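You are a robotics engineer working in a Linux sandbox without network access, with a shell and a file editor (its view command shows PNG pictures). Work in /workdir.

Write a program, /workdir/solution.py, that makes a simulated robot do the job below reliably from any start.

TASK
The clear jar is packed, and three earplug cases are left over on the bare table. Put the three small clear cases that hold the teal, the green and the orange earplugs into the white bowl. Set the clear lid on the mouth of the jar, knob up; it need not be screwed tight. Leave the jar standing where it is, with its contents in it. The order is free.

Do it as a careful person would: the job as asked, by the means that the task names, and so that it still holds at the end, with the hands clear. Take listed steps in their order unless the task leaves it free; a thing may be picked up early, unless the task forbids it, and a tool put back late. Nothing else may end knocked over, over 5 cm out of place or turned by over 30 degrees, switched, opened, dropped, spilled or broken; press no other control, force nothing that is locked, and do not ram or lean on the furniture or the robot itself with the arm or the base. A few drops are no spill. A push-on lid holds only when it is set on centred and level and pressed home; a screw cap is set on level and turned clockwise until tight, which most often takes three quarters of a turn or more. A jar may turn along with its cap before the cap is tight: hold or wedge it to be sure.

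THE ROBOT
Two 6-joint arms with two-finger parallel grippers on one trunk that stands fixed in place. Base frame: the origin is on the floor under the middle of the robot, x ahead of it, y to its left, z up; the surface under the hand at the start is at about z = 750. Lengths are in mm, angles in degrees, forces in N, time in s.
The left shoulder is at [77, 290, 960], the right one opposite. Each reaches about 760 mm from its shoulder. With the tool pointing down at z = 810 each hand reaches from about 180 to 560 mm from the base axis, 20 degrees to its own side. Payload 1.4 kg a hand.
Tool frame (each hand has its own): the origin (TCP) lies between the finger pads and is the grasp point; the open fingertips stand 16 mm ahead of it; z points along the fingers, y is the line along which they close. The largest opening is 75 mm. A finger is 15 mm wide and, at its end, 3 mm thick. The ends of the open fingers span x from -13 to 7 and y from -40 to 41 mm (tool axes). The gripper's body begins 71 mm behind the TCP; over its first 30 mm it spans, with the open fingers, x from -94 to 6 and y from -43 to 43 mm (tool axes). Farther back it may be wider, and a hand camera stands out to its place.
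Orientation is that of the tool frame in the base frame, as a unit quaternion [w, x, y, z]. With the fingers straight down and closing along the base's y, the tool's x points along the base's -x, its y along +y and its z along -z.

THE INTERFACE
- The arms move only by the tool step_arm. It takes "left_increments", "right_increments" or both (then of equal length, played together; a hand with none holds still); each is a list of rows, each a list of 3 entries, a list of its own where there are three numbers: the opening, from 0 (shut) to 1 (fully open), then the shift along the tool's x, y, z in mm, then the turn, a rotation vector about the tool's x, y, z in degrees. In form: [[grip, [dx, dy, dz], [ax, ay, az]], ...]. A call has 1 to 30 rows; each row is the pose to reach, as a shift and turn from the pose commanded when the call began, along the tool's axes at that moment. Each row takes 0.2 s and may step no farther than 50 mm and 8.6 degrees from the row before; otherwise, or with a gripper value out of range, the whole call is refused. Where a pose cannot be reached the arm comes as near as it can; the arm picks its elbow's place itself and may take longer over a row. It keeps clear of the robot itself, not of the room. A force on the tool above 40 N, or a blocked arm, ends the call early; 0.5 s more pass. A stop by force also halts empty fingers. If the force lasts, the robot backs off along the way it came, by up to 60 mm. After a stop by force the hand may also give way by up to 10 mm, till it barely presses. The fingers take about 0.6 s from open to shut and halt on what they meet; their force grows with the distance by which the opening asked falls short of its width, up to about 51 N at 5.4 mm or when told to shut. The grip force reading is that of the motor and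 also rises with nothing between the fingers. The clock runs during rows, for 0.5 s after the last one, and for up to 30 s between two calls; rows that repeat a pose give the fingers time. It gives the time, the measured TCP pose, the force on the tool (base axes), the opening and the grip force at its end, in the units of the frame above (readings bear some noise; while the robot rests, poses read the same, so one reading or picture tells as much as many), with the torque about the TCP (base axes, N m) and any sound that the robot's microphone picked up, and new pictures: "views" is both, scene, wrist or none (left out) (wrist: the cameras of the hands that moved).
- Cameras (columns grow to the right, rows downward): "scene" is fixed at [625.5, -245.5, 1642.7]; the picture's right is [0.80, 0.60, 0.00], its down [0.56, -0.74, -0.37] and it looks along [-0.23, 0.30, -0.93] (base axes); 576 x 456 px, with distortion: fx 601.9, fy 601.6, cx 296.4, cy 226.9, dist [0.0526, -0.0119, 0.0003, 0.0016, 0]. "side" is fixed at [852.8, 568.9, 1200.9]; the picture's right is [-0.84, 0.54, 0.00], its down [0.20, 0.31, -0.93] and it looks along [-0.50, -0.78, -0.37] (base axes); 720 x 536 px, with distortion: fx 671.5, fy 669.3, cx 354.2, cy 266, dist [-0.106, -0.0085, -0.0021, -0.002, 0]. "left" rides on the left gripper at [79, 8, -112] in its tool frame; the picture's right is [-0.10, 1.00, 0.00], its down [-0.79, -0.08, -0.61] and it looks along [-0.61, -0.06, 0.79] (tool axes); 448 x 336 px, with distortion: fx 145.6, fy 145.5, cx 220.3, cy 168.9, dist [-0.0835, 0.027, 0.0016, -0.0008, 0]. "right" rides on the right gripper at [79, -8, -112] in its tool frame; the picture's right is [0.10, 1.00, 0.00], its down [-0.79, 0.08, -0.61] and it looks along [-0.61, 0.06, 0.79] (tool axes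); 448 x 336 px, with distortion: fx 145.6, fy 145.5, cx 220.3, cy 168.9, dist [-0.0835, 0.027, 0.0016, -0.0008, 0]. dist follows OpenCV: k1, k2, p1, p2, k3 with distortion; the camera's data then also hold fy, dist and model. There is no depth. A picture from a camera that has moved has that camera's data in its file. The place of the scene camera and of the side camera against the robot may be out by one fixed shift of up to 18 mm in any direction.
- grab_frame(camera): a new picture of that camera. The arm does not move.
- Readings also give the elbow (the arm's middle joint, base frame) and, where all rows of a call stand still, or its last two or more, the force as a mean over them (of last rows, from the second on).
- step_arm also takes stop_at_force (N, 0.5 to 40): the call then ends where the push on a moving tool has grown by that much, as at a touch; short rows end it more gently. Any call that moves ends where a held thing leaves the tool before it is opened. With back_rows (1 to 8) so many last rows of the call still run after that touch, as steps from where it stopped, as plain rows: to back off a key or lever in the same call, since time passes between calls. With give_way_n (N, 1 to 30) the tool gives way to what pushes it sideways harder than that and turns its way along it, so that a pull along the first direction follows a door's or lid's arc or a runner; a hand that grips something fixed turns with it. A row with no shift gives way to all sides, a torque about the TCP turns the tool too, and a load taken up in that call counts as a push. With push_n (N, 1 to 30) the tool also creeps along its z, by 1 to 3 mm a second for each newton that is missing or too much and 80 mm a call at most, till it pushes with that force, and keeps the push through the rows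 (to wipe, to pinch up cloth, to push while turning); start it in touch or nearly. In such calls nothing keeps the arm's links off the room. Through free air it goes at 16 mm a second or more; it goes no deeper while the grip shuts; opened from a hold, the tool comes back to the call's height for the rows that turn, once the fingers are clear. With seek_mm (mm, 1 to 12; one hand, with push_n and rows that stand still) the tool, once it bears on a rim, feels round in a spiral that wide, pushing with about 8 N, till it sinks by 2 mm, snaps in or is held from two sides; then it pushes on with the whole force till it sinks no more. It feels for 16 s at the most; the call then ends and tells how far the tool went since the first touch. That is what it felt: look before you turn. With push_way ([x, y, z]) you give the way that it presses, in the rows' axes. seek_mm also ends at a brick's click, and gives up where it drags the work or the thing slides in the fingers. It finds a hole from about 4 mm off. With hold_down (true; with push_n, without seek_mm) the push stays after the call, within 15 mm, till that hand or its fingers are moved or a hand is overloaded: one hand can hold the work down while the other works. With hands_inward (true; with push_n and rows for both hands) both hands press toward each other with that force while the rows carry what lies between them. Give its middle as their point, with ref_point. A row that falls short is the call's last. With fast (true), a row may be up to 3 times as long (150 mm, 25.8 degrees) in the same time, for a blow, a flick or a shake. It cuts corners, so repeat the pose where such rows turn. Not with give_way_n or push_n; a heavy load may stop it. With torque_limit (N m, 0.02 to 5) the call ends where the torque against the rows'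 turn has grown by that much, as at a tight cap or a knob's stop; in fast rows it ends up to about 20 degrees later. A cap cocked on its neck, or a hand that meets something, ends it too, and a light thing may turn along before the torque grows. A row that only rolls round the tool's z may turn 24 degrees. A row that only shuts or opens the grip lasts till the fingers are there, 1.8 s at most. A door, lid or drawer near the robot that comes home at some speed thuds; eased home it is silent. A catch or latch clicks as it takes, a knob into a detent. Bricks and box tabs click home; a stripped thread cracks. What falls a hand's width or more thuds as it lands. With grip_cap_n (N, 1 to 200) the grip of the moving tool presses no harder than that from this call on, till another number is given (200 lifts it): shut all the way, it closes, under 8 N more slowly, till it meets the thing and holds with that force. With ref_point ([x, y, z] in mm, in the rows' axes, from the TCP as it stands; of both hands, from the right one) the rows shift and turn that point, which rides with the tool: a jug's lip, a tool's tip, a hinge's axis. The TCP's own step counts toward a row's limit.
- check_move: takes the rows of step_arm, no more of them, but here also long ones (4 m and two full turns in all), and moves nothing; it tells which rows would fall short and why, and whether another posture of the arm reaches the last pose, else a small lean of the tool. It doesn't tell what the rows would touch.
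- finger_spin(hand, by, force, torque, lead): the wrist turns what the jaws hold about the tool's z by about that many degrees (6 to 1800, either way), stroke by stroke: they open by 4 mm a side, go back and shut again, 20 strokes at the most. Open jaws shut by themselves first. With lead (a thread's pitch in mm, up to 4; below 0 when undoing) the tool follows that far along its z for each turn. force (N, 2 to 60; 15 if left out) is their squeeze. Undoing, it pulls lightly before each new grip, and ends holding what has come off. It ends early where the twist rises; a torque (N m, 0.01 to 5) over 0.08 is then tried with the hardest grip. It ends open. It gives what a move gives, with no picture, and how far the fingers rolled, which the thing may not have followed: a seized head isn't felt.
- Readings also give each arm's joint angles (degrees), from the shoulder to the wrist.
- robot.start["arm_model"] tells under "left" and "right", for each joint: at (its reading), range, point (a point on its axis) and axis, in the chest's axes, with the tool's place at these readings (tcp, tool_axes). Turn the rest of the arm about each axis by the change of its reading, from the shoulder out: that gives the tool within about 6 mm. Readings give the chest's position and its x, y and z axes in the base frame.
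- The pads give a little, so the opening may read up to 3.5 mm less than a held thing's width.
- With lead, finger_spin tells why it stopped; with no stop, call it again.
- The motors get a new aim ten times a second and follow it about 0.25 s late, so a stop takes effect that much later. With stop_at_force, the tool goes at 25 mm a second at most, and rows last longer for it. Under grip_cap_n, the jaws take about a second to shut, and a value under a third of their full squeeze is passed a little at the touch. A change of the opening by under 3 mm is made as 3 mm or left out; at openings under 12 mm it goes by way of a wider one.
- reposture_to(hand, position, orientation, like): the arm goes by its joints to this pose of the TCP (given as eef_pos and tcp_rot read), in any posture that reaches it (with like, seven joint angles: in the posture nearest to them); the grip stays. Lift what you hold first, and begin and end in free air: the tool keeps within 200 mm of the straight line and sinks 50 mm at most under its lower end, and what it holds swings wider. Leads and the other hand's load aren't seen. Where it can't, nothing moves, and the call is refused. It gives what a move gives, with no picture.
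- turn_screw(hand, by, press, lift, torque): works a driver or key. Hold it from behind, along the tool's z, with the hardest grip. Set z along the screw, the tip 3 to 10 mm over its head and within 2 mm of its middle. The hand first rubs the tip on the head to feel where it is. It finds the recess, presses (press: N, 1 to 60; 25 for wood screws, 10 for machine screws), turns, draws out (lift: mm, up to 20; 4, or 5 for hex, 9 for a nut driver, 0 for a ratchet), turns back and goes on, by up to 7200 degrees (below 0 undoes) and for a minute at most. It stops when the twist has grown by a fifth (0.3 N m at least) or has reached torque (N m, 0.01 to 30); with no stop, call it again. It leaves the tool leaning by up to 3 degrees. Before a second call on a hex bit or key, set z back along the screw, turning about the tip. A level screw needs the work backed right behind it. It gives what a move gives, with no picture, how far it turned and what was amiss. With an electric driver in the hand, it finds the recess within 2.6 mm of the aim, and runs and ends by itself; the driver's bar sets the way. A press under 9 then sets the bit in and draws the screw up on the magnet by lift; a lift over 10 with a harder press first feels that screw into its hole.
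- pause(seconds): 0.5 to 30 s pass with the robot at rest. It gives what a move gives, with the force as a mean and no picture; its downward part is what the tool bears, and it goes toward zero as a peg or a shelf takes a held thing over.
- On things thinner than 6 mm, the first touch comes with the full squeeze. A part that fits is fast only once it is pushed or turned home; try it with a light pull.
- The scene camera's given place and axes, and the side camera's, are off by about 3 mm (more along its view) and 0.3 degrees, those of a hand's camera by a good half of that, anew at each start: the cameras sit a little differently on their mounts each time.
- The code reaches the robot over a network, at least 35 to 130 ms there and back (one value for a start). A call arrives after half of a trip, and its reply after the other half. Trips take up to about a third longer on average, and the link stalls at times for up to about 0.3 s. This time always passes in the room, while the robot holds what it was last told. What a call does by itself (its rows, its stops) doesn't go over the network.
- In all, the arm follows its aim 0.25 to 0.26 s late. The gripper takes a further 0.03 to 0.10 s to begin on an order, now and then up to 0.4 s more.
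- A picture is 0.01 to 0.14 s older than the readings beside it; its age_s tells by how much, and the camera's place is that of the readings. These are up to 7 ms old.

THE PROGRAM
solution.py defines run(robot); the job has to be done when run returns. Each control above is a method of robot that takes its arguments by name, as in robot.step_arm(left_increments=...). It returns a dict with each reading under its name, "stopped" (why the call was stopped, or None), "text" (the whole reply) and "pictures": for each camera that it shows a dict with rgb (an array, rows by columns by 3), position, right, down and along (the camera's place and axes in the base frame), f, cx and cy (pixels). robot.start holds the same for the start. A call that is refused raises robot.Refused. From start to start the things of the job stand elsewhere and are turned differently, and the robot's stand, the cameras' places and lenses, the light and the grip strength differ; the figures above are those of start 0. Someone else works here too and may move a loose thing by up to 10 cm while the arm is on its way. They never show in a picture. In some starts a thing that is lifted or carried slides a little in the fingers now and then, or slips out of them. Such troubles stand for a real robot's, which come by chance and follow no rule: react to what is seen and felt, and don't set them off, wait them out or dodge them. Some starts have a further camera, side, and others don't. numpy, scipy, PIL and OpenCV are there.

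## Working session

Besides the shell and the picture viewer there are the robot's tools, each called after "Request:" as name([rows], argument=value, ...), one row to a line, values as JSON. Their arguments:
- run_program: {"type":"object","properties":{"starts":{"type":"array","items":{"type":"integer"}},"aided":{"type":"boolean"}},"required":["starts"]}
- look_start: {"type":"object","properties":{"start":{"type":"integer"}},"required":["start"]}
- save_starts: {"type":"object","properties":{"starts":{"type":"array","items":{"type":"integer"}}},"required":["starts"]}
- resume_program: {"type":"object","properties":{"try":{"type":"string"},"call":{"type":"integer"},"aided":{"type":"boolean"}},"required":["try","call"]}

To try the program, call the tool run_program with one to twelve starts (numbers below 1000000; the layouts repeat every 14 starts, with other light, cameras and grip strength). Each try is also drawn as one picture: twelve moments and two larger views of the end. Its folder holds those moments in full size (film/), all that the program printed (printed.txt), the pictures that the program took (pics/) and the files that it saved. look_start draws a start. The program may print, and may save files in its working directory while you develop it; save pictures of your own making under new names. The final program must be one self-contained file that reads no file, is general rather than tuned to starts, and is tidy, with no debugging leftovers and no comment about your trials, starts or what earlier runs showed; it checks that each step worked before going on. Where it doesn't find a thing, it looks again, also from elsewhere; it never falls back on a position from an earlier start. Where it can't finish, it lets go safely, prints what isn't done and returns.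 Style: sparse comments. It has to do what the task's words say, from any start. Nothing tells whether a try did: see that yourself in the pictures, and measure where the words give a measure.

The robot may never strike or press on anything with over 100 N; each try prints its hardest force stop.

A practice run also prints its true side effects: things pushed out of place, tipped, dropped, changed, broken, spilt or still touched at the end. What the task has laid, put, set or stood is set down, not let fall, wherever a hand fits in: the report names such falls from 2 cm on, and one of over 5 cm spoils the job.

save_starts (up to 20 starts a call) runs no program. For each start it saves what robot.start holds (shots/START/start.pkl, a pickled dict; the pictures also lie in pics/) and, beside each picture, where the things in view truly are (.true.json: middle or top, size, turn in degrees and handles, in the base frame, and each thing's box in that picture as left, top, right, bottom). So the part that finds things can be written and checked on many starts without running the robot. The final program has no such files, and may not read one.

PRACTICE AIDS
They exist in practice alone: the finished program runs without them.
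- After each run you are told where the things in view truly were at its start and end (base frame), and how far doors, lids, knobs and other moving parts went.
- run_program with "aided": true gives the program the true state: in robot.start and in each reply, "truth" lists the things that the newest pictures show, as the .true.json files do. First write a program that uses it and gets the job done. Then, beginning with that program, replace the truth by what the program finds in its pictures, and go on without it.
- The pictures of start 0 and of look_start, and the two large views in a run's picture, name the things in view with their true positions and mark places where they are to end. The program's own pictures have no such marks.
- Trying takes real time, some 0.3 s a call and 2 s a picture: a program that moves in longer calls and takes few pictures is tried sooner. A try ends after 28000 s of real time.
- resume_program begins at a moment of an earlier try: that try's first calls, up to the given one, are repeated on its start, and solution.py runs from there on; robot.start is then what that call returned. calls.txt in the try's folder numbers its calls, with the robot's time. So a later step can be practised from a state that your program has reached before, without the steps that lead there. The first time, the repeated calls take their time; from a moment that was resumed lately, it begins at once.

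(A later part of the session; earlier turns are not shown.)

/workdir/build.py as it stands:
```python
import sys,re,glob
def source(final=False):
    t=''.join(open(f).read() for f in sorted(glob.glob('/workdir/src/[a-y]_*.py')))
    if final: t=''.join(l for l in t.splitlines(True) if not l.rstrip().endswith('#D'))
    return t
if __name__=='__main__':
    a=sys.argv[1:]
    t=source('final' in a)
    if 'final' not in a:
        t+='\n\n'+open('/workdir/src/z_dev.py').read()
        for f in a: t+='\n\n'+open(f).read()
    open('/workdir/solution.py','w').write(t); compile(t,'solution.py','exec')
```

```bash
cd /workdir; cat src/d_job.py
```

```text
# The job

FLAT = [9, 9, 0.01, 0.01, 0.01, 20]
GRID = [np.array([x, y, TABLE]) for x in range(200, 850, 120) for y in range(-300, 301, 120)]
KNOB = 35 * UP
MOUTH, SEAT, SEATED = 100.0, 91.0, 97.0
FAR = (5, 5, 3, 3, 3, 2, 2, 1.3, 1.3, 1.3)
NEAR = (3, 2, 2, 1.3, 1.3, 1.3)
LOOKOUTS = (300, -110), (450, -170), (300, 110), (450, 170)


class Job:
    def __init__(self, robot):
        self.robot = robot
        self.left, self.right = Arm(robot, "left"), Arm(robot, "right")
        self.bowl, self.jar, self.lid = make_bowl(), make_jar(), make_lid()
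        self.cases, self.stowed = [Case(1), Case(-1), Case(-1)], []
        self.filled, self.vacant = np.zeros((0, 2)), []
        self.held, self.hold = None, None
        self.lid_done, self.sought, self.tries = False, Counter(), Counter()

    def things(self):
        return [self.bowl, self.jar, self.lid, *self.cases]

    def standing(self, but=None):
        return [thing for thing in self.things() if thing.pose is not None and thing not in (self.held, but)]

    def missing(self):
        return [thing for thing in self.things() if thing.pose is None]

    def on_jar(self):
        return self.held is not self.lid and self.lid.pose is not None and self.lid.place[2] > TABLE + 50

    def rim(self):
        """The height of the highest point of the lid's rim; below the mouth's, it is over the neck all round."""
        return carry(self.lid.pose, cylinder(38, 0))[:, 2].max() - TABLE

    # Looking

    def find(self, view, thing, cells, reach):
        """The best score and pose of a thing on a free part of the table."""
        others = [other for other in self.standing(thing) if other.place[2] < TABLE + 50]

        def free(place):
            if any(apart(place, other.place) < 0.75 * (other.radius + thing.radius) - 8 for other in others):
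                return False
            if not isinstance(thing, Case):
                return True
            middle = place + thing.height / 2 * UP
            sight = view.on_level(view.project(middle), TABLE + 30)
            if any(apart(sight, other.place) < other.radius - 15 for other in others if other in (self.bowl, self.jar)):
                return False
            return view.shows_plugs(middle, thing.warmth)

        guess = view.search(thing, cells, reach, free)[1]
        if guess is None:
            return 0.0, None
        turns = (0, 90) if isinstance(thing, Case) else (0,)
        return best_fit(view, thing, [guess @ pose([0, 0, 0], rot(a * UP)) for a in turns], FLAT)

    def locate(self, view, thing, least=0.56):
        """Looks for a thing all over the table; a case may also have tumbled onto its edge."""
        score, frame = self.find(view, thing, GRID, 88)
        if isinstance(thing, Case) and score < 0.78:
            thing.tumble()
            other = self.find(view, thing, GRID, 88)
            if other[0] > score + (0.05 if thing.on_edge else -0.05):
                score, frame = other
            else:
                thing.tumble()
        log("locate", thing.name, round(score, 2), getattr(thing, "on_edge", ""), frame is not None and frame[:3, 3], versus(thing, frame))  #D
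        thing.pose = frame if score > least else None
        return thing.pose is not None

    def survey(self):
        """Maps the table from the scene camera, with both arms out of the way."""
        view = View(self.robot.grab_frame(camera="scene")["pictures"]["scene"])
        jar = self.jar.pose
        for thing in self.standing(self.lid if self.on_jar() else None):
            score, frame = fit(view, thing, thing.pose, FLAT)
            thing.pose = frame if score > (0.55 if thing is self.jar else 0.64) else None
            log("survey", thing.name, round(score, 2), frame[:3, 3], versus(thing, frame))  #D
        for thing in self.missing():
            self.locate(view, thing)
        if self.on_jar() and jar is not None and self.jar.pose is not None:
            self.lid.pose = pose(self.jar.place - jar[:3, 3]) @ self.lid.pose
        if not self.cases:
            for case in list(self.stowed):
                if self.locate(view, case, 0.7):
                    self.stowed.remove(case)
                    self.cases.append(case)
        snap(view, {thing: thing.pose for thing in self.standing()}, "survey")  #D
        if self.bowl.pose is not None and view.box(self.bowl, self.bowl.pose, 0):
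            inside = view.outline(carry(self.bowl.pose, cylinder(52, 45))) > 0
            tint = blur(view.tints[1], 1)
            marks = np.argwhere(inside & (np.abs(tint - np.median(tint[inside])) > 0.07))[::2, ::-1]
            spots = [view.on_level(mark, TABLE + 22) - self.bowl.place for mark in marks]
            self.filled = np.reshape(spots, (-1, 3))[:, :2]
            log("filled", len(self.filled))  #D
        if not self.vacant:
            self.vacant = [thing.place for thing in self.standing() if thing not in (self.bowl, self.jar)]

    def search_by_hand(self):
        """Looks with the hands' cameras for what the scene camera does not show."""
        self.sought.update(self.missing())
        if self.lid.pose is None and self.jar.pose is not None and self.tries[self.lid]:
            with suppress(Trouble):
                self.inspect_jar()
        for x, y in LOOKOUTS:
            self.clear_away()
            if not self.missing():
                return
            arm, place = self.left if y > 0 else self.right, np.array([x, y, TABLE + 190])
            self.travel(arm, pose(place, facing(arm.bearing(place), 0.04 * (x - 300))))
            with suppress(Trouble):
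                self.look(arm)
            view = arm.view()[0]
            for thing in self.missing():
                self.locate(view, thing, 0.62)
            snap(view, {thing: thing.pose for thing in self.standing()}, "lookout")  #D
        self.clear_away()

    def inspect_jar(self):
        """Looks whether the lid has come to lie on the jar, and how."""
        arm = self.choose((self.left, self.right), self.jar_pitch)
        arm.grip = 45
        self.hover(arm, self.jar, lambda: pose(self.jar.place + 175 * UP,
                                               facing(arm.bearing(self.jar.place), self.jar_pitch(arm) - 6)))
        view = arm.view()[0]
        self.hide_contents(view)
        view.overlapping = [self.lid, self.jar]
        guesses = [pose(self.jar.place + z * UP) for z in (SEAT, MOUTH)]
        guesses += [pose(self.jar.place + MOUTH * UP + 8 * way(a), rot(14 * way(a + 90))) for a in range(0, 360, 60)]
        score, frame = best_fit(view, self.lid, guesses, [6, 6, 3, 10, 10, 1], NEAR)
        log("inspect", round(score, 2), round(view.gain(self.lid, frame, self.jar), 2), frame[:3, 3] - self.jar.place, frame[:2, 2] * 57.3, lid_truth())  #D
        snap(view, {self.lid: frame, self.jar: self.jar.pose}, "inspect")  #D
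        if score > 0.5 and view.gain(self.lid, frame, self.jar) > 0.04:
            self.lid.pose = frame

    def check_grip(self, arm):
        if self.held is not None and arm.opening < 10:
            raise Trouble(f"the {self.held.name} slipped")

    def hand_view(self, arm):
        self.check_grip(arm)
        view, mount = arm.view()
        if self.held is not None:
            score, frame = fit(view, self.held, arm.tool @ self.hold, [5, 5, 5, 8, 8, 1], (4, 3, 3, 2, 2, 1.3, 1.3))
            log("hold", round(score, 2), gap(frame, arm.tool @ self.hold), arm.opening)  #D
            snap(view, {self.held: frame}, "hold")  #D
            if score > (0.5 if self.held is self.lid else 0.7):
                self.hold = np.linalg.inv(arm.tool) @ frame
            view.hide(carry(arm.tool @ self.hold, self.held.hull))
        return view, mount

    def hide_contents(self, view):
        if self.jar.pose is not None:
            view.hide(carry(self.jar.pose, cylinder(23, 1, 39)), 2)

    def follow(self, view, thing):
        """Looks round a thing's old place in case someone has moved it."""
        cells = [thing.place + (x, y, 0) for x in range(-100, 101, 50) for y in range(-100, 101, 50)]
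        score, frame = self.find(view, thing, cells, 38)
        log("follow", thing.name, round(score, 2), frame is not None and frame[:3, 3] - thing.place)  #D
        if score > 0.68:
            thing.pose = frame
        return score > 0.68

    def look(self, arm, target=None, near=False):
        """Corrects the tool's pose and the target's from the hand camera."""
        view, mount = self.hand_view(arm)
        things, guess, clear = self.standing(self.lid if self.on_jar() else None), arm.tool, view.clear.copy()
        spread = [4, 4, 4, 1.2, 1.2, 1.2] if near else [7, 7, 7, 2, 2, 2] if arm.seen else [15, 15, 15, 5, 5, 5]
        if not things:
            raise Trouble("there is nothing to go by")
        for again in not near, False:
            view.pose = guess @ mount
            if not near:
                aim_camera(view, things, 25 if arm.seen else 45)
            self.hide_contents(view)
            tool, frame, scores = register(view, things, target, mount, guess, spread, NEAR if near else FAR)
            error, best = gap(tool, arm.read), max(scores.values())
            log("look", target and target.name, "err", error, "moved", target and gap(frame, target.pose)[[0, 1, 5]], {t.name[:3] + str(i): round(s, 2) for i, (t, s) in enumerate(scores.items())})  #D
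            snap(view, {**{t: t.pose for t in things}, **({target: frame} if target else {})}, "look")  #D
            sound = norm(error[:3]) < 45 and norm(error[3:]) < 13
            lost = [thing for thing, score in scores.items() if (score < 0.5 if thing is target else score and score < 0.25)]
            view.clear = clear.copy()
            if best < 0.7 or not sound:
                view.pose = guess @ mount
            if not again or not sum(self.follow(view, thing) for thing in (lost if sound else things)):
                break
        # Glare can wash the target out; a faint match does where the tool's pose is known from elsewhere.
        if not sound or scores.get(target, best) < (0.25 if near or best > 0.7 else 0.5):
            raise Trouble(f"the {target.name if target else 'table'} does not look as expected")
        arm.error, arm.seen = error, True
        if target:
            target.pose = frame

    def look_at_mouth(self, arm):
        """Measures the lid against the jar where the two overlap in the picture."""
        self.check_grip(arm)
        view, mount = arm.view()
        self.hide_contents(view)
        view.overlapping = [self.lid, self.jar]
        tool = guess = arm.tool
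        in_hand = self.hold if self.held is self.lid else np.linalg.inv(tool) @ self.lid.pose
        now, spread = in_hand, [1.5, 1.5, 1.5, 2, 2, 1] if self.held is self.lid else [6, 6, 6, 10, 10, 1]
        for sigmas in (4, 3), (2, 2), (1.3, 1.3), (1.3, 1.3):
            self.lid.pose = tool @ now
            tool, self.jar.pose, scores = register(view, self.standing(self.lid), self.jar, mount, guess,
                                                   [4, 4, 4, 1.2, 1.2, 1.2], sigmas)
            score, self.lid.pose = fit(view, self.lid, tool @ in_hand, spread, sigmas, tool @ now)
            now = np.linalg.inv(tool) @ self.lid.pose
        log("lid", round(score, 2), round(scores[self.jar], 2), "err", gap(tool, arm.read), "knob", carry(now, KNOB), "rim", round(self.rim(), 1), "rel", self.lid.place - self.jar.place, self.lid.pose[:2, 2] * 57.3, "true", lid_truth())  #D
        snap(view, {self.lid: self.lid.pose, self.jar: self.jar.pose}, "lid")  #D
        if self.held is None: log("gain", view.gain(self.lid, self.lid.pose, self.jar))  #D
        if min(score, scores[self.jar]) < 0.45 or self.held is None and view.gain(self.lid, self.lid.pose, self.jar) < 0.03:
            self.lid.pose = None
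            raise Trouble("the lid and the jar do not look as expected")
        arm.error = gap(tool, arm.read)
        if self.held is self.lid:
            self.hold = now

    # Moving

    def room(self, frames, opening, but=None):
        """The least distance from the hand and its load to what stands about."""
        points = hand_points(opening)
        if self.held is not None:
            points = np.vstack([points, carry(self.hold, self.held.hull)])
        return min((thing.clearance(carry(frame, points)) for frame in frames for thing in self.standing(but)), default=99)

    def travel(self, arm, goal, stride=24):
        here = arm.tool
        least = min(25, self.room([here, goal], arm.grip) - 3)
        for lift in None, 0, 30, 60, 100, 140:
            corners = []
            if lift is not None:
                corners = [raised(frame, max(here[2, 3], goal[2, 3]) + lift - frame[2, 3]) for frame in (here, goal)]
                corners = [corner for corner, end in zip(corners, (here, goal))
                           if corner[2, 3] > end[2, 3] + 3 and arm.reaches(corner, 20, 1)]
            route = arm.route(*corners, goal)
            if self.room(route, arm.grip) > least and arm.allowed(route[1::2]):
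                for frame in *corners, goal:
                    arm.move(frame, stride)
                return
        raise Trouble(f"the {arm.side} arm has no free way")

    def hover(self, arm, target, plan, stride=24):
        """Goes to plan() over the target and looks, anew if the target turns out to be elsewhere."""
        for _ in range(3):
            before = target.place
            self.travel(arm, plan(), stride)
            self.look(arm, target)
            if apart(before, target.place) < 15:
                return
        raise Trouble(f"the {target.name} keeps moving")

    def take(self, arm, thing, widths):
        arm.set_grip(0, 28)
        tell("gripped")  #D
        if not widths[0] < arm.opening < widths[1]:
            arm.set_grip(56)
            raise Trouble(f"the fingers missed the {thing.name}")
        self.held, self.hold = thing, np.linalg.inv(arm.tool) @ thing.pose
        self.hold[1, 3] -= carry(self.hold, KNOB if thing is self.lid else thing.height / 2 * UP)[1]

    def lift(self, arm):
        arm.move(raised(arm.tool, 40), 10)
        tell("lifted")  #D
        self.hand_view(arm)

    def release(self, arm, width, rise):
        arm.relax()
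        self.check_grip(arm)
        self.held.pose = arm.tool @ self.hold
        tell("before release")  #D
        arm.set_grip(width)
        self.held = None
        tell("released")  #D
        arm.move(raised(arm.tool, rise), 10)

    def set_aside(self, arm):
        """Sets what the hand holds down on a free part of the table."""
        thing, here, axes = self.held, arm.tool[:3, 3], arm.tool[:3, :3]
        points = np.vstack([carry(self.hold, thing.hull), hand_points(40)])
        for place in sorted(self.vacant, key=lambda place: apart(place, here)):
            for swung in rot((arm.bearing(place) - arm.bearing(here)) * UP) @ axes, axes:
                spot = pose([*(place - swung @ self.hold[:3, 3])[:2], TABLE - (points @ swung[2]).min()], swung)
                if arm.reaches(spot, 25, 2) and self.room([spot], 56) > 12:
                    self.travel(arm, raised(spot, 40), 18)
                    with suppress(Trouble):
                        self.look(arm)
                    arm.move(spot, 5, (5, 5, 3), 2)
                    self.release(arm, arm.opening + 15, 50)
                    thing.pose = None
                    return
        self.let_go(arm)

    def let_go(self, arm):
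        """Lowers the load onto whatever is below and opens the hand."""
        thing, drop = self.held, 0
        height = carry(arm.tool @ self.hold, thing.hull)[:, 2].min() - TABLE
        while drop < height and self.room([raised(arm.tool, -drop)], arm.opening) > 1:
            drop += 2
        with suppress(Trouble):
            arm.move(raised(arm.tool, -drop), 4)
        thing.pose, self.held = None, None
        arm.set_grip(56)

    def withdraw(self, arm):
        """Empties the hand and takes the arm out of the scene camera's way."""
        if self.held is not None and arm.grip == 0:
            if arm.opening < 10:
                self.held.pose, self.held = None, None
            elif not self.at_neck(arm) or self.lift_off(arm):
                self.set_aside(arm)
        spot = pose([230, 380 if arm is self.left else -300, 980], facing(0))
        if norm(gap(arm.tool, spot)[:3]) > 40:
            rise = min(60, TABLE + 175 - arm.tool[2, 3])
            if rise > 10 and arm.reaches(raised(arm.tool, rise), 20, 1):
                arm.move(raised(arm.tool, rise), 12)
            arm.grip = 56
            self.travel(arm, spot)
        if arm.adrift:
            arm.recover_aim()

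    def clear_away(self):
        for arm in self.right, self.left:
            self.withdraw(arm)

    # The cases

    def swing(self, thing):
        """Each further try comes from another side, for another view and another grip."""
        return (0, -60, 60)[max(0, self.tries[thing] - 1) % 3]

    def case_grasp(self, arm, case):
        """The cheapest grasp that is in reach and clear of the other things, best across the plugs."""
        fingers = np.vstack([finger_points(44, side) for side in (1, -1)])
        options, swing = [], self.swing(case)
        for quarter, skew, pitch, lean in itertools.product(
                (1, 3) if case.on_edge else range(4), (0, 16, -16), (0, 8, 16, 26, 36), (0, 5, -5, 10, -10, 16, -16)):
            azimuth = heading(case.pose[:3, 0]) + 90 * quarter + skew
            roll = (azimuth - arm.bearing(case.place) + 180) % 360 - 180
            if abs(roll) < 110:
                axes = facing(azimuth, pitch, lean)
                cost = 0.3 * abs(pitch - 8) + 1.2 * abs(lean) + abs(skew) + 14 * (quarter % 2 == 0)
                cost += 0.5 * abs(roll - swing) if swing else 0.1 * abs(roll)
                middle = case.place + case.height / 2 * UP - axes @ [-2, 0, 9]
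                options.append((cost + 0.05 * norm(turn(axes @ arm.tool[:3, :3].T)),
                                pose([*middle[:2], TABLE + 2.5 - (fingers @ axes[2]).min()], axes)))
        for least in 14, 6:
            for _, grasp in sorted(options, key=lambda option: option[0]):
                column = [raised(grasp, z) for z in (100, 60, 30, 0)]
                if (arm.reaches(grasp) and self.room(column, 56, case) > least and arm.reaches(column[0])
                        and arm.allowed(column)):
                    log("grasp", grasp[:3, 3], arm.solve(grasp)[0], "z", grasp[:3, 2] * 57, "cost", round(_, 1), least)  #D
                    return grasp
        raise Trouble(f"the {case.name} cannot be reached")

    def pick_case(self, arm, case):
        arm.grip = 56
        self.hover(arm, case, lambda: raised(self.case_grasp(arm, case), 100))
        offset = np.linalg.inv(case.pose) @ self.case_grasp(arm, case)
        self.travel(arm, raised(case.pose @ offset, 48), 15)
        self.look(arm, case, True)
        arm.move(raised(case.pose @ offset, 22 + case.height - 18), 10, (3, 3, 6))
        self.look(arm, case, True)
        arm.move(case.pose @ offset, 6, (2.5, 2.5, 2))
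        self.take(arm, case, (29, 41))
        self.lift(arm)

    def pitch_for(self, arm, place, heights, least, elbow, what):
        """The steepest pitch, in the arm's own plane, at which it reaches these heights over a place."""
        for bend, pitch in [*itertools.product([elbow], range(least, 55, 2)), *itertools.product([18], range(40, 71, 2))]:
            if all(arm.reaches(pose(place + z * UP, facing(arm.bearing(place), pitch)), bend) for z in heights):
                return pitch
        raise Trouble(f"the {what} is out of reach")

    def bowl_pitch(self, arm):
        return self.pitch_for(arm, self.bowl.place + 20 * way(arm.bearing(self.bowl.place)), (35, 100), 16, 36, "bowl")

    def bowl_spot(self, arm):
        """The lowest pose at which the held case rests in the bowl; the first one goes to the far side."""
        azimuth = arm.bearing(self.bowl.place)
        axes = facing(azimuth, self.bowl_pitch(arm))
        middle = axes @ carry(self.hold, self.held.height / 2 * UP)
        points = np.vstack([carry(self.hold, self.held.hull), hand_points(46)]) @ axes.T - middle
        options = []
        for radius, angle in [(0, 0), *itertools.product((11, 20, 25), range(0, 360, 30))]:
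            spot = radius * way(azimuth + angle)
            flat = (points + spot)[:, :2]
            floor = self.bowl.top(np.hypot(*flat.T))
            covered = (np.linalg.norm(flat[:, None] - self.filled, axis=2) < 8).any(1)
            height = (np.where(covered, np.maximum(floor, 30), floor) - points[:, 2]).max()
            cost = height if len(self.filled) else height + 0.8 * norm(spot - 20 * way(azimuth))
            options.append((cost, self.bowl.place + spot + height * UP - middle))
        log("bowl spot", self.bowl_pitch(arm), min(options, key=lambda option: option[0])[1] + middle - self.bowl.place)  #D
        return pose(min(options, key=lambda option: option[0])[1], axes)

    def put_case(self, arm):
        def above():
            spot = self.bowl_spot(arm)
            return raised(spot, TABLE + 98 - spot[2, 3])

        case = self.held
        self.hover(arm, self.bowl, above, 20)
        spot = self.bowl_spot(arm)
        arm.move(raised(spot, 25), 10, (3, 3, 8))
        with suppress(Trouble):
            self.look(arm, self.bowl, True)
        spot = self.bowl_spot(arm)
        arm.move(spot, 5, (6, 6, 5), 2)
        self.release(arm, 46, 60)
        self.cases.remove(case)
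        self.stowed.append(case)
        self.filled = np.vstack([self.filled, (carry(case.pose, 0.7 * case.hull) - self.bowl.place)[:, :2]])

    # The lid

    def jar_pitch(self, arm):
        return self.pitch_for(arm, self.jar.place, (120, 170), 26, 50, "jar")

    def lid_grasp(self, arm):
        knob, pitch = carry(self.lid.pose, KNOB), self.jar_pitch(arm)
        swings = sorted(range(-80, 81, 20), key=lambda swing: abs(swing - (0 if self.on_jar() else self.swing(self.lid) / 2)))
        for least, swing in itertools.product((14, 6), swings):
            axes = facing(arm.bearing(knob) + swing, pitch)
            grasp = pose(knob - axes @ [-1, 0, 4], axes)
            column = [raised(grasp, z) for z in (45 if self.on_jar() else 85, 30, 0)]
            if self.room(column, 45, self.lid) > least and arm.reaches(grasp, 30) and arm.allowed(column):
                return grasp
        raise Trouble("the lid cannot be reached")

    def pick_lid(self, arm):
        def look():
            return self.look_at_mouth(arm) if self.on_jar() else self.look(arm, self.lid, True)

        arm.grip = 45
        if not self.on_jar():
            self.hover(arm, self.lid, lambda: raised(self.lid_grasp(arm), 85))
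        self.travel(arm, raised(self.lid_grasp(arm), 40), 15)
        look()
        arm.move(raised(self.lid_grasp(arm), 14), 6, (2, 2, 5))
        look()
        arm.move(self.lid_grasp(arm), 4, (1.5, 1.5, 2))
        self.take(arm, self.lid, (13, 22))

    def at_neck(self, arm):
        if self.held is not self.lid or self.jar.pose is None:
            return False
        place = (arm.tool @ self.hold)[:3, 3]
        return apart(place, self.jar.place) < 45 and 70 < place[2] - TABLE < MOUTH + 30

    def lift_off(self, arm):
        """Lifts the lid off the neck, unless the jar comes along: then the thread has caught it and it stays on."""
        low = arm.tool
        arm.move(raised(low, 12), 2, (9, 9, 3), 2)
        view = arm.view()[0]
        self.hide_contents(view)
        self.lid.pose, view.overlapping = arm.tool @ self.hold, [self.lid, self.jar]
        rise = gap(arm.tool, low)[:3]
        jar = best_fit(view, self.jar, [self.jar.pose, pose(rise) @ self.jar.pose], [1, 1, 8, 0.5, 0.5, 1], NEAR)[1]
        log("lift off", rise, jar[:3, 3] - self.jar.place, lid_truth())  #D
        if jar[2, 3] - TABLE > rise[2] / 2:
            arm.move(low, 2, (2, 2, 2), 2)
            self.release(arm, 42, 35)
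            self.lid_done = True
            return False
        arm.move(raised(low, np.clip(TABLE + MOUTH + 47 - self.lid.place[2], 25, 45)), 4)
        return True

    def over_jar(self, arm, height, out=0.0, tilt=0.0):
        """The tool's pose that has the held lid's rim at this height, so far out, its near edge tilted down."""
        azimuth = arm.bearing(self.jar.place) + self.swing(self.lid) / 4
        axes = arm.tool[:3, :3]
        axes = rot((azimuth - heading(axes[:, 1]) + 90) * UP) @ axes
        axes = rot(np.degrees(np.cross(axes @ self.hold[:3, 2], UP))) @ axes
        axes = rot(-tilt * way(azimuth + 90)) @ axes
        return pose(self.jar.place + height * UP + out * way(azimuth) - axes @ self.hold[:3, 3], axes)

    def put_lid(self, arm):
        """The fit is too close to go straight down: the near edge is hooked over the neck and drawn in first."""
        self.hover(arm, self.jar, lambda: self.over_jar(arm, MOUTH + 32), 18)
        for attempt in range(4):
            back, push, tilt = -5 - attempt, 1.5 + attempt, 9
            log("attempt", attempt)  #D
            arm.move(self.over_jar(arm, MOUTH + 22, back, tilt), 5)
            self.look_at_mouth(arm)
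            arm.move(self.over_jar(arm, MOUTH + 12, back, tilt), 3, (1.5, 1.5, 4), 3)
            self.look_at_mouth(arm)
            for depth in 1, 4, 7:
                arm.move(self.over_jar(arm, MOUTH - depth, back, tilt), 2)
                self.look_at_mouth(arm)
                if self.lid.place[2] < TABLE + MOUTH + 1:
                    break
            arm.move(self.over_jar(arm, MOUTH - 4, push, tilt), 1.5)
            self.look_at_mouth(arm)
            for height in SEAT + 1, SEAT - 3:
                arm.move(self.over_jar(arm, height, push / 2, 1), 1.5)
                self.look_at_mouth(arm)
                if self.rim() < SEATED:
                    self.release(arm, 42, 8)
                    return self.check_lid(arm)
            if not self.lift_off(arm):
                return
        raise Trouble("the lid does not go over the neck")

    def check_lid(self, arm):
        self.look_at_mouth(arm)
        self.lid_done = self.rim() < SEATED and apart(self.lid.place, self.jar.place) < 8
        log("seated", self.lid_done)  #D

    # The whole

    def choose(self, arms, *plans):
        for arm in arms:
            try:
                for plan in plans:
                    plan(arm)
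                return arm
            except Trouble:
                if arm is arms[-1]:
                    raise

    def stow(self, case):
        arm = self.choose((self.right, self.left), self.bowl_pitch, lambda arm: self.case_grasp(arm, case))
        self.pick_case(arm, case)
        self.put_case(arm)

    def close_jar(self):
        arms = (self.right, self.left) if self.tries[self.lid] == 5 else (self.left, self.right)
        arm = self.choose(arms, self.lid_grasp)
        self.pick_lid(arm)
        if not self.at_neck(arm):
            self.lift(arm)
        elif not self.lift_off(arm):
            return
        self.put_lid(arm)

    def next_thing(self):
        """The case nearest to the bowl, the lid last; what gave trouble waits for the others."""
        ready = []
        if self.bowl.pose is not None:
            ready = sorted((case for case in self.cases if case.pose is not None),
                           key=lambda case: apart(case.place, self.bowl.place))
        if not self.lid_done and self.lid.pose is not None and self.jar.pose is not None:
            ready.append(self.lid)
        return min((thing for thing in ready if self.tries[thing] < 6), key=lambda thing: self.tries[thing] // 2, default=None)

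    def work(self):
        for _ in range(24):
            try:
                self.clear_away()
                self.survey()
                if any(self.sought[thing] < 2 for thing in self.missing()):
                    self.search_by_hand()
                thing = self.next_thing()
                if thing is None:
                    return
                self.tries[thing] += 1
                self.sought[thing] = 0
                if thing is self.lid:
                    self.close_jar()
                else:
                    self.stow(thing)
            except Trouble as trouble:
                print(f"Beginning again: {trouble}.")
                log("TROUBLE", trouble)  #D
                tell("trouble")  #D

    def finish(self):
        for arm in self.right, self.left:
            with suppress(Trouble):
                if self.held is not None and arm.grip == 0:
                    self.let_go(arm)
                self.withdraw(arm)
        for case in self.cases:
            print(f"Not done: the {case.name}", "was not found on the table, nor set into the bowl."
                  if case.pose is None else "is not in the bowl.")
        if not self.lid_done:
            print("Not done: the lid is not seated on the jar.")
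        elif not self.cases:
            print("Done: the three cases are in the bowl and the lid is on the jar.")


def run(robot):
    job = Job(robot)
    try:
        job.work()
    finally:
        job.finish()
```

```bash
cd /workdir; ls runs | tail -30; ls runs/011*206*; ls runs/011*206*/pics; cat runs/011*206*/out.txt | grep -v '  move' | cut -c1-200 | head -90; cat t7.py
```

```text
008_start13
008_start7
008_start8
008_start9
009_start100
009_start101
009_start102
009_start103
009_start104
009_start105
009_start106
009_start107
009_start108
009_start109
010_start106
010_start12
010_start15
010_start17
010_start19
010_start6
011_start200
011_start201
011_start202
011_start203
011_start204
011_start205
011_start206
011_start207
011_start208
011_start209
calls.txt
film
film.png
o_005_survey.png
o_008_look.png
o_009_lookout.png
o_014_look.png
o_015_lookout.png
o_020_look.png
o_021_lookout.png
o_026_look.png
o_027_lookout.png
o_035_look.png
o_039_look.png
o_041_look.png
o_047_hold.png
o_051_hold.png
o_051_look.png
o_053_hold.png
o_053_look.png
o_064_survey.png
o_067_look.png
o_068_lookout.png
o_073_look.png
o_074_lookout.png
o_079_look.png
o_080_lookout.png
o_085_look.png
o_086_lookout.png
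o_094_look.png
o_098_look.png
o_100_look.png
o_106_hold.png
o_110_hold.png
o_110_look.png
o_113_hold.png
o_113_look.png
o_115_hold.png
o_115_look.png
o_126_survey.png
out.txt
pics
printed.txt
solution.py
000_left.json
000_left.png
000_right.json
000_right.png
000_scene.json
000_scene.png
000_side.json
000_side.png
006_scene.json
006_scene.png
010_right.json
010_right.png
011_right.json
011_right.png
018_right.json
018_right.png
019_right.json
019_right.png
027_left.json
027_left.png
028_left.json
028_left.png
035_left.json
035_left.png
036_left.json
036_left.png
046_right.json
046_right.png
050_right.json
050_right.png
053_right.json
053_right.png
056_scene.json
056_scene.png
058_scene.json
058_scene.png
059_right.json
059_right.png
064_right.json
064_right.png
066_right.json
066_right.png
070_scene.json
070_scene.png
072_scene.json
072_scene.png
079_scene.json
079_scene.png
083_right.json
083_right.png
084_right.json
084_right.png
090_right.json
090_right.png
091_right.json
091_right.png
097_left.json
097_left.png
098_left.json
098_left.png
104_left.json
104_left.png
105_left.json
105_left.png
115_right.json
115_right.png
119_right.json
119_right.png
121_right.json
121_right.png
125_scene.json
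125_scene.png
127_scene.json
127_scene.png
128_right.json
128_right.png
132_right.json
132_right.png
135_right.json
135_right.png
138_right.json
138_right.png
141_scene.json
141_scene.png
143_scene.json
143_scene.png
149_scene.json
149_scene.png
[5] locate bowl 0.64  [ 598.4 -134.6  750. ] vs true [-4.6 -1.6]
[5] locate jar 0.25  [ 268.  -345.6  750. ] vs true [-344.  -542.6]
[5] locate lid 0.28  [ 305.1 -346.   750. ] vs true [-154.9 -516. ]
[5] locate orange case 0.26 True [333.5  48.2 750. ] vs true [0.5 3.2]
[5] locate teal or green case 0.0 False False 
[5] locate teal or green case 0.0 False False 
[5] filled 0
[8] look None err [12.5 -3.1  3.8  0.1  1.6 -1.2] moved None {'bow0': 0.88}
[9] locate jar 0.25  [ 860.4 -193.8  750. ] vs true [ 248.4 -390.8]
[9] locate lid 0.27  [527.4  56.4 750. ] vs true [  67.4 -113.6]
[9] locate orange case 0.0 False False 
[9] locate teal or green case 0.95 False [419.3 -19.6 750. ] vs true [10.3  7.4]
[9] locate teal or green case 0.0 False False 
[14] look None err [ 9.3  6.  -5.7 -1.   2.  -1.2] moved None {'bow0': 0.89, 'tea1': 0.97}
[15] locate jar 0.38  [619.6 358.8 750. ] vs true [  7.6 161.8]
[15] locate lid 0.93  [472.  174.4 750. ] vs true [12.   4.4]
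[15] locate orange case 0.83 False [345.4  56.8 750. ] vs true [12.4 11.8]
[15] locate teal or green case 0.97 False [394.5 110.6 750. ] vs true [12.5  8.6]
[20] look None err [10.3 20.2 -9.8  1.1 -0.3  0.1] moved None {'bow0': 0.0, 'lid1': 0.78, 'ora2': 0.82, 'tea3': 0.98, 'tea4': 0.96}
[21] locate jar 0.27  [671.9 291.9 750. ] vs true [59.9 94.9]
[26] look None err [10.3 12.8 -2.3  0.9  1.9 -0.7] moved None {'bow0': 0.94, 'lid1': 0.92, 'ora2': 0.87, 'tea3': 0.97, 'tea4': 0.97}
[27] locate jar 0.28  [757.1 306.5 750. ] vs true [145.1 109.5]
[30] grasp [417.4 -22.2 769.3] [ 38.6  53.5  74.4  44.4  87.7 -16.5] z [  4.5   6.5 -56.4] cost 4.5 14
[31] grasp [417.4 -22.2 769.3] [ 38.6  53.5  74.4  44.4  87.7 -16.5] z [  4.5   6.5 -56.4] cost 4.5 14
[35] look teal or green case err [ 6.9  2.8 -2.2 -2.3  0.3 -3.1] moved [-4.8  1.3 -7.3] {'bow0': 0.92, 'lid1': 0.95, 'ora2': 0.81, 'tea3': 0.96, 'tea4': 0.95}
[36] grasp [412.3 -20.7 769.3] [38.8 52.9 75.6 43.6 88.7 -9.1] z [  5.3   5.9 -56.4] cost 1.2 14
[39] look teal or green case err [ 7.9  2.5 -1.5 -1.6  0.5 -2.6] moved [ 1.4 -0.8  0.3] {'bow0': 0.89, 'lid1': 0.0, 'ora2': 0.84, 'tea3': 0.93, 'tea4': 0.94}
[41] look teal or green case err [ 8.8  1.6 -0.5 -1.4  0.8 -2.3] moved [ 0.6 -0.7 -0.1] {'bow0': 0.89, 'lid1': 0.0, 'ora2': 0.83, 'tea3': 0.91, 'tea4': 0.91}
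[43]   grip 0 34.6 25.2
[44] gripped [('earpl', [382, 102, 755], 0, None), ('bowl', [603, -133, 773], 0, None), ('earpl', [410, -29, 755], 0, None), ('earpl', [333, 45, 755], 0, None), ('jar l', [460, 170, 772], 0, None), ('
[46] lifted [('earpl', [382, 102, 755], 0, None), ('bowl', [603, -133, 773], 0, None), ('earpl', [407, -31, 788], 1, None), ('earpl', [333, 45, 755], 0, None), ('jar l', [460, 170, 772], 0, None), ('k
[47] hold 0.9 [-1.1  1.2 -0.5  2.1 -2.2 -0.3] 34.6
[47] bowl spot 26 [19.1  5.9 21.2]
[51] hold 0.51 [-3.7 -1.1  1.1  2.  -6.9  0.3] 34.6
[51] look bowl err [ 7.2  1.3 -1.2 -1.   1.3 -2.3] moved [13.5  3.   0. ] {'bow0': 0.83, 'lid1': 0.0, 'ora2': 0.0, 'tea3': 0.0}
[51] bowl spot 28 [19.1  5.8 21.6]
[53] hold 0.58 [ 3.8  2.5 -1.  -5.9 17.5  0.2] 34.6
[53] look bowl err [ 7.2  1.2 -1.5 -1.   1.1 -2.3] moved [0.  0.6 0. ] {'bow0': 0.82, 'lid1': 0.0, 'ora2': 0.0, 'tea3': 0.0}
[53] bowl spot 28 [19.1  5.9 21.6]
[56] before release [('earpl', [382, 102, 755], 0, None), ('bowl', [603, -133, 773], 0, None), ('earpl', [625, -129, 769], 20, None), ('earpl', [333, 45, 755], 0, None), ('jar l', [460, 170, 772], 0, 
[57]   grip 46 45.8 0.1
[58] released [('earpl', [382, 102, 755], 0, None), ('bowl', [603, -133, 773], 0, None), ('earpl', [625, -129, 767], 18, None), ('earpl', [333, 45, 755], 0, None), ('jar l', [460, 170, 772], 0, None),
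[64] survey bowl 0.65 [ 598.2 -134.8  750. ] vs true [-4.8 -1.8]
[64] survey lid -0.0 [472.  174.4 750. ] vs true [12.   4.4]
[64] survey orange case 0.05 [345.4  56.8 750. ] vs true [12.4 11.8]
[64] survey teal or green case 0.6 [380.  102.7 750. ] vs true [-2.   0.7]
[64] locate jar 0.27  [ 249.5 -348.3  750. ] vs true [-362.5 -545.3]
[64] locate lid 0.31  [ 291.1 -350.5  750. ] vs true [-168.9 -520.5]
[64] locate orange case 0.26 True [333.6  48.2 750. ] vs true [0.6 3.2]
[64] locate teal or green case 0.0 False False 
[64] filled 51
[67] look None err [ 6.3  3.1 -1.  -1.7  0.6 -1.5] moved None {'bow0': 0.92}
[68] locate jar 0.1  [ 186.  -121.1  750. ] vs true [-426.  -318.1]
[68] locate lid 0.27  [512.8  43.7 750. ] vs true [  52.8 -126.3]
[68] locate orange case 0.0 False False 
[68] locate teal or green case 0.0 False False 
[73] look None err [ 2.4  7.  -3.2 -2.3  1.3 -0.5] moved None {'bow0': 0.9}
[74] locate jar 0.41  [602.8 343.5 750. ] vs true [ -9.2 146.5]
[74] locate lid 0.87  [461.8 164.2 750. ] vs true [ 1.8 -5.8]
[74] locate orange case 0.8 False [338.2  48.  750. ] vs true [5.2 3. ]
[74] locate teal or green case 0.93 False [385.9 101.4 750. ] vs true [ 3.9 -0.6]
[79] look None err [ 8.7 11.5 -6.   2.   1.8 -0.3] moved None {'bow0': 0.0, 'lid1': 0.71, 'ora2': 0.83, 'tea3': 0.98}
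[80] locate jar 0.32  [619.6 187.1 750. ] vs true [ 7.6 -9.9]
[85] look None err [ 2.   3.6 -3.3  0.9  2.5  0.5] moved None {'bow0': 0.95, 'lid1': 0.92, 'ora2': 0.88, 'tea3': 0.96}
[86] locate jar 0.26  [731.3 305.4 750. ] vs true [119.3 108.4]
[89] grasp [381.5 101.3 769.8] [ 51.6  63.   55.8  50.9 102.3  49.5] z [ 15.7   0.3 -54.8] cost 8.2 14
[90] grasp [381.5 101.3 769.8] [ 51.6  63.   55.8  50.9 102.3  49.5] z [ 15.7   0.3 -54.8] cost 8.2 14
[94] look teal or green case err [ 9.3 -6.2 -3.2 -2.1 -0.1 -1.2] moved [ 2.1  2.9 -5.2] {'bow0': 0.94, 'lid1': 0.38, 'ora2': 0.95, 'tea3': 0.93}
[95] grasp [383.6 104.6 769.8] [ 51.7  64.8  52.2  53.9 103.2  54.7] z [ 15.7  -1.1 -54.8] cost 8.2 14
[98] look teal or green case err [10.8 -6.2 -2.  -2.4  0.2 -1.5] moved [ 0.4 -0.2  0.3] {'bow0': 0.84, 'lid1': 0.21, 'ora2': 0.95, 'tea3': 0.89}
[100] look teal or green case err [10.7 -5.7 -2.2 -1.8  0.3 -0.2] moved [-0.6  0.9  0.4] {'bow0': 0.48, 'lid1': 0.16, 'ora2': 0.88, 'tea3': 0.81}
[102]   grip 0 34.6 25.2
[103] gripped [('earpl', [382, 102, 755], 0, None), ('bowl', [603, -133, 773], 0, None), ('earpl', [625, -129, 767], 18, None), ('earpl', [333, 45, 755], 0, None), ('jar l', [460, 170, 772], 0, None),
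[105] lifted [('earpl', [380, 100, 788], 1, None), ('bowl', [603, -133, 773], 0, None), ('earpl', [625, -129, 767], 18, None), ('earpl', [333, 45, 755], 0, None), ('jar l', [460, 170, 772], 0, None), 
[106] hold 0.83 [ 1.6  0.7 -1.6  6.1 -1.6  0.6] 34.6
[106] bowl spot 26 [-19.1  -5.9  25.9]
[110] hold 0.45 [ 4.5  2.1 -2.9 -1.9  8.6  0.2] 34.6
[110] look bowl err [ 8.6 -5.1 -1.2 -1.7  0.9 -0.2] moved [17.7 -4.1  0. ] {'bow0': 0.9, 'lid1': 0.0, 'ora2': 0.0}
[110] bowl spot 30 [-19.2  -5.6  26.4]
[113] hold 0.47 [-2.3 -1.  -0.5 -1.7 -3.   0.1] 34.6
[113] look bowl err [ 8.7 -5.2 -1.3 -1.1  1.1 -0.2] moved [-1.1  0.6  0. ] {'bow0': 0.88, 'lid1': 0.0, 'ora2': 0.0}
[113] bowl spot 30 [-19.2  -5.6  26.4]
[115] hold 0.49 [ 2.   1.   3.5 -5.1  4.9 -0.1] 34.6
[115] look bowl err [ 8.7 -5.3 -0.9 -1.5  1.6 -0.2] moved [0.3 2.6 0. ] {'bow0': 0.89, 'lid1': 0.0, 'ora2': 0.0}
[115] bowl spot 28 [-19.2  -5.7  26.2]
[118] before release [('earpl', [587, -140, 773], 13, None), ('bowl', [603, -133, 773], 0, None), ('earpl', [625, -129, 767], 18, None), ('earpl', [333, 45, 755], 0, None), ('jar l', [460, 170, 772], 
[119]   grip 46 45.5 0.0
[120] released [('earpl', [590, -139, 767], 5, None), ('bowl', [603, -133, 773], 0, None), ('earpl', [625, -128, 767], 19, None), ('earpl', [333, 45, 755], 0, None), ('jar l', [460, 170, 772], 0, None
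[126] survey bowl 0.11 [ 615.1 -135.8  750. ] vs true [12.1 -2.8]
[126] survey lid 0.04 [461.8 164.2 750. ] vs true [ 1.8 -5.8]
import json,glob,re,sys,numpy as np,cv2
import build
exec(build.source()); log=lambda *a:None
def pic(f):
    d=json.load(open(f[:-3]+'json')); d['rgb']=cv2.imread(f)[...,::-1]; d.setdefault('f',d.get('fx')); return d
def test(run,ov,jar_xy):
    o=cv2.imread(f'runs/{run}/{ov}')[:,:448]
    f=min(glob.glob(f'runs/{run}/pics/*left.png'),key=lambda f:np.abs(cv2.imread(f).astype(int)-o).mean())
    v=View(pic(f)); jar,lid=make_jar(),make_lid(); jar.pose=pose([*jar_xy,TABLE])
    cam=v.pose.copy(); aim_camera(v,[jar],30); v.hide(carry(jar.pose,cylinder(23,1,39)),2)
    _,jar.pose,s=register(v,[jar],jar,np.eye(4),cam,[15,15,15,4,4,4],FAR)
    v.overlapping=[lid,jar]
    G=[pose(jar.place+z*UP) for z in (SEAT,MOUTH)]+[pose(jar.place+MOUTH*UP+8*way(a),rot(14*way(a+90))) for a in range(0,360,60)]
    R=[fit(v,lid,g,[6,6,3,10,10,1],NEAR) for g in G]
    a=max(R,key=lambda r:r[0]); b=max(R,key=lambda r:v.gain(lid,r[1],jar))
    print(run,ov,round(s[jar],2),*[(round(r[0],2),round(v.gain(lid,r[1],jar),3),r[1][:3,3]-jar.place,r[1][:2,2]*57.3) for r in (a,b)])
test('010_start15','o_192_inspect.png',(578,25)); test('010_start19','o_010_inspect.png',(529,30)); test('010_start106','o_197_inspect.png',(579,150))
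test('009_start107','o_147_lid.png',(531,143)); test('008_start7','o_152_lid.png',(584,85)); test('008_start12','o_145_lid.png',(577,80)); test('008_start0','o_158_lid.png',(635,46))
```

Request:
save_starts(starts=[200,201,202,203,204,205,206,207,208,209,20,21,22,23,24,25,26,27,28,29])

```text
shots/200: start.pkl, pics/000_scene.true.json, pics/000_right.true.json, pics/000_left.true.json, pics/000_side.true.json
shots/201: start.pkl, pics/000_scene.true.json, pics/000_right.true.json, pics/000_left.true.json, pics/000_side.true.json
shots/202: start.pkl, pics/000_scene.true.json, pics/000_right.true.json, pics/000_left.true.json, pics/000_side.true.json
shots/203: start.pkl, pics/000_scene.true.json, pics/000_right.true.json, pics/000_left.true.json, pics/000_side.true.json
shots/204: start.pkl, pics/000_scene.true.json, pics/000_right.true.json, pics/000_left.true.json, pics/000_side.true.json
shots/205: start.pkl, pics/000_scene.true.json, pics/000_right.true.json, pics/000_left.true.json, pics/000_side.true.json
shots/206: start.pkl, pics/000_scene.true.json, pics/000_right.true.json, pics/000_left.true.json, pics/000_side.true.json
shots/207: start.pkl, pics/000_scene.true.json, pics/000_right.true.json, pics/000_left.true.json, pics/000_side.true.json
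shots/208: start.pkl, pics/000_scene.true.json, pics/000_right.true.json, pics/000_left.true.json, pics/000_side.true.json
shots/209: start.pkl, pics/000_scene.true.json, pics/000_right.true.json, pics/000_left.true.json, pics/000_side.true.json
shots/20: start.pkl, pics/000_scene.true.json, pics/000_right.true.json, pics/000_left.true.json, pics/000_side.true.json
shots/21: start.pkl, pics/000_scene.true.json, pics/000_right.true.json, pics/000_left.true.json, pics/000_side.true.json
shots/22: start.pkl, pics/000_scene.true.json, pics/000_right.true.json, pics/000_left.true.json, pics/000_side.true.json
shots/23: start.pkl, pics/000_scene.true.json, pics/000_right.true.json, pics/000_left.true.json, pics/000_side.true.json
shots/24: start.pkl, pics/000_scene.true.json, pics/000_right.true.json, pics/000_left.true.json, pics/000_side.true.json
shots/25: start.pkl, pics/000_scene.true.json, pics/000_right.true.json, pics/000_left.true.json, pics/000_side.true.json
shots/26: start.pkl, pics/000_scene.true.json, pics/000_right.true.json, pics/000_left.true.json, pics/000_side.true.json
shots/27: start.pkl, pics/000_scene.true.json, pics/000_right.true.json, pics/000_left.true.json, pics/000_side.true.json
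shots/28: start.pkl, pics/000_scene.true.json, pics/000_right.true.json, pics/000_left.true.json, pics/000_side.true.json
shots/29: start.pkl, pics/000_scene.true.json, pics/000_right.true.json, pics/000_left.true.json, pics/000_side.true.json
```

```bash
cd /workdir; cat > ex.py <<'E'
import glob,cv2,numpy as np,os
for d in sorted(glob.glob('shots/*'),key=lambda s:int(s.split('/')[1])):
    o=[]
    for c in 'scene','left','right','side':
        f=f'{d}/pics/000_{c}.png'
        if not os.path.exists(f): o.append(f'{c} none'.ljust(34)); continue
        im=cv2.imread(f)[...,::-1]
        h,w=im.shape[:2]
        s=im[h//4:3*h//4,w//4:3*w//4] if c in('scene',) else im[:h//2] if c!='side' else im[h//2:]
        o.append(f'{c} {np.median(s.reshape(-1,3),0).astype(int)} {(s.max(2)>=253).mean():.2f} {(s.min(2)>=250).mean():.2f}'.ljust(34))
    print(d[6:].rjust(4),*o)
E
python ex.py
```

```text
   0 scene [124 103  60] 0.00 0.00      left [56 56 47] 0.00 0.00          right [56 52 43] 0.00 0.00         side [81 74 51] 0.00 0.00         
   1 scene [76 64 37] 0.00 0.00         left [77 71 42] 0.00 0.00          right [54 51 37] 0.00 0.00         side [85 72 47] 0.00 0.00         
   2 scene [55 54 44] 0.00 0.00         left [51 49 40] 0.00 0.00          right [55 54 47] 0.00 0.00         side [62 64 47] 0.00 0.00         
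   3 scene [66 62 46] 0.00 0.00         left [67 61 39] 0.00 0.00          right [56 54 41] 0.00 0.00         side [82 76 51] 0.00 0.00         
   4 scene [60 56 34] 0.00 0.00         left [69 69 48] 0.00 0.00          right [60 62 43] 0.00 0.00         side [95 84 51] 0.00 0.00         
   5 scene [65 55 33] 0.00 0.00         left [64 53 33] 0.00 0.00          right [68 55 32] 0.00 0.00         side [89 75 47] 0.00 0.00         
   6 scene [85 74 47] 0.00 0.00         left [61 52 34] 0.00 0.00          right [50 49 39] 0.00 0.00         side [77 66 42] 0.00 0.00         
   7 scene [77 68 42] 0.00 0.00         left [80 67 39] 0.00 0.00          right [71 60 38] 0.00 0.00         side [72 67 49] 0.00 0.00         
   8 scene [69 61 35] 0.00 0.00         left [76 69 41] 0.00 0.00          right [50 46 31] 0.00 0.00         side [71 73 50] 0.00 0.00         
   9 scene [64 57 35] 0.00 0.00         left [85 70 38] 0.00 0.00          right [69 65 44] 0.00 0.00         side [77 69 40] 0.00 0.00         
  10 scene [98 77 42] 0.00 0.00         left [64 58 43] 0.00 0.00          right [56 52 42] 0.00 0.00         side [104  85  50] 0.00 0.00      
  11 scene [88 76 45] 0.00 0.00         left [74 67 38] 0.00 0.00          right [47 44 36] 0.00 0.00         side [86 73 45] 0.00 0.00         
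  12 scene [81 66 41] 0.00 0.00         left [69 63 42] 0.00 0.00          right [68 65 50] 0.00 0.00         side [101  85  54] 0.00 0.00      
  13 scene [73 63 38] 0.00 0.00         left [81 78 53] 0.00 0.00          right [58 57 40] 0.00 0.00         side [96 85 56] 0.00 0.00         
  14 scene [80 66 33] 0.00 0.00         left [45 43 32] 0.00 0.00          right [44 40 31] 0.00 0.00         side [69 60 36] 0.00 0.00         
  15 scene [76 68 44] 0.00 0.00         left [100  88  55] 0.00 0.00       right [59 57 44] 0.00 0.00         side [89 81 55] 0.00 0.00         
  16 scene [93 77 43] 0.00 0.00         left [52 50 33] 0.00 0.00          right [56 55 40] 0.00 0.00         side [79 69 45] 0.00 0.00         
  17 scene [53 50 35] 0.00 0.00         left [72 66 43] 0.00 0.00          right [67 63 45] 0.00 0.00         side [67 73 57] 0.00 0.00         
  18 scene [71 66 43] 0.00 0.00         left [78 74 49] 0.00 0.00          right [63 60 45] 0.00 0.00         side [86 79 54] 0.00 0.00         
  19 scene [73 70 42] 0.00 0.00         left [77 67 37] 0.00 0.00          right [85 76 45] 0.00 0.00         side [74 70 47] 0.00 0.00         
  20 scene [100  90  60] 0.00 0.00      left [62 64 50] 0.00 0.00          right [58 55 41] 0.00 0.00         side [75 67 43] 0.00 0.00         
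  21 scene [68 58 32] 0.00 0.00         left [76 74 50] 0.00 0.00          right [73 69 44] 0.00 0.00         side [73 69 46] 0.00 0.00         
  22 scene [97 85 50] 0.00 0.00         left [63 61 41] 0.00 0.00          right [49 49 40] 0.00 0.00         side [76 75 50] 0.00 0.00         
  23 scene [79 64 37] 0.00 0.00         left [88 79 43] 0.00 0.00          right [79 70 41] 0.00 0.00         side [83 81 56] 0.00 0.00         
  24 scene [72 62 39] 0.00 0.00         left [70 68 41] 0.00 0.00          right [53 49 37] 0.00 0.00         side [87 75 48] 0.00 0.00         
  25 scene [83 70 38] 0.00 0.00         left [65 60 40] 0.00 0.00          right [60 59 37] 0.00 0.00         side [81 73 50] 0.00 0.00         
  26 scene [88 78 47] 0.00 0.00         left [90 82 46] 0.00 0.00          right [71 67 41] 0.00 0.00         side [84 76 51] 0.00 0.00         
  27 scene [70 63 40] 0.00 0.00         left [73 63 43] 0.00 0.00          right [56 55 42] 0.00 0.00         side [105  86  49] 0.00 0.00      
  28 scene [66 58 32] 0.00 0.00         left [61 58 38] 0.00 0.00          right [62 58 40] 0.00 0.00         side [78 72 46] 0.00 0.00         
  29 scene [99 81 44] 0.00 0.00         left [57 53 38] 0.00 0.00          right [38 38 28] 0.00 0.00         side [86 75 44] 0.00 0.00         
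 200 scene [58 52 31] 0.00 0.00         left [77 66 40] 0.00 0.00          right [77 67 41] 0.00 0.00         side [70 62 37] 0.00 0.00         
 201 scene [54 56 40] 0.00 0.00         left [69 63 37] 0.00 0.00          right [71 67 44] 0.00 0.00         side [57 54 38] 0.00 0.00         
 202 scene [68 67 43] 0.00 0.00         left [70 67 42] 0.00 0.00          right [70 68 54] 0.00 0.00         side [93 84 50] 0.00 0.00         
 203 scene [63 57 39] 0.00 0.00         left [77 71 47] 0.00 0.00          right [75 71 53] 0.00 0.00         side [60 59 44] 0.00 0.00         
 204 scene [72 62 40] 0.00 0.00         left [66 65 43] 0.00 0.00          right [65 60 43] 0.00 0.00         side [82 78 57] 0.00 0.00         
 205 scene [80 76 51] 0.00 0.00         left [82 70 42] 0.00 0.00          right [69 66 45] 0.00 0.00         side [97 82 46] 0.00 0.00         
 206 scene [254 255 245] 0.68 0.44      left [67 66 46] 0.00 0.00          right [61 61 48] 0.00 0.00         side [53 54 45] 0.00 0.00         
 207 scene [77 66 39] 0.00 0.00         left [47 45 30] 0.00 0.00          right [54 51 34] 0.00 0.00         side [79 70 44] 0.00 0.00         
 208 scene [69 62 39] 0.00 0.00         left [68 63 42] 0.00 0.00          right [68 69 52] 0.00 0.00         side [82 72 48] 0.00 0.00         
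 209 scene [75 62 35] 0.00 0.00         left [67 64 44] 0.00 0.00          right [48 42 32] 0.00 0.00         side [96 82 48] 0.00 0.00         
```

```bash
cd /workdir; python -c "
import cv2,numpy as np
a=[cv2.imread(f) for f in ['runs/011_start206/pics/006_scene.png','shots/0/pics/000_scene.png']]
b=cv2.resize(cv2.imread('shots/206/pics/000_side.png'),(612,456))
cv2.imwrite('v/a.png',np.hstack(a+[b]))
"
```

```text
(no output)
```

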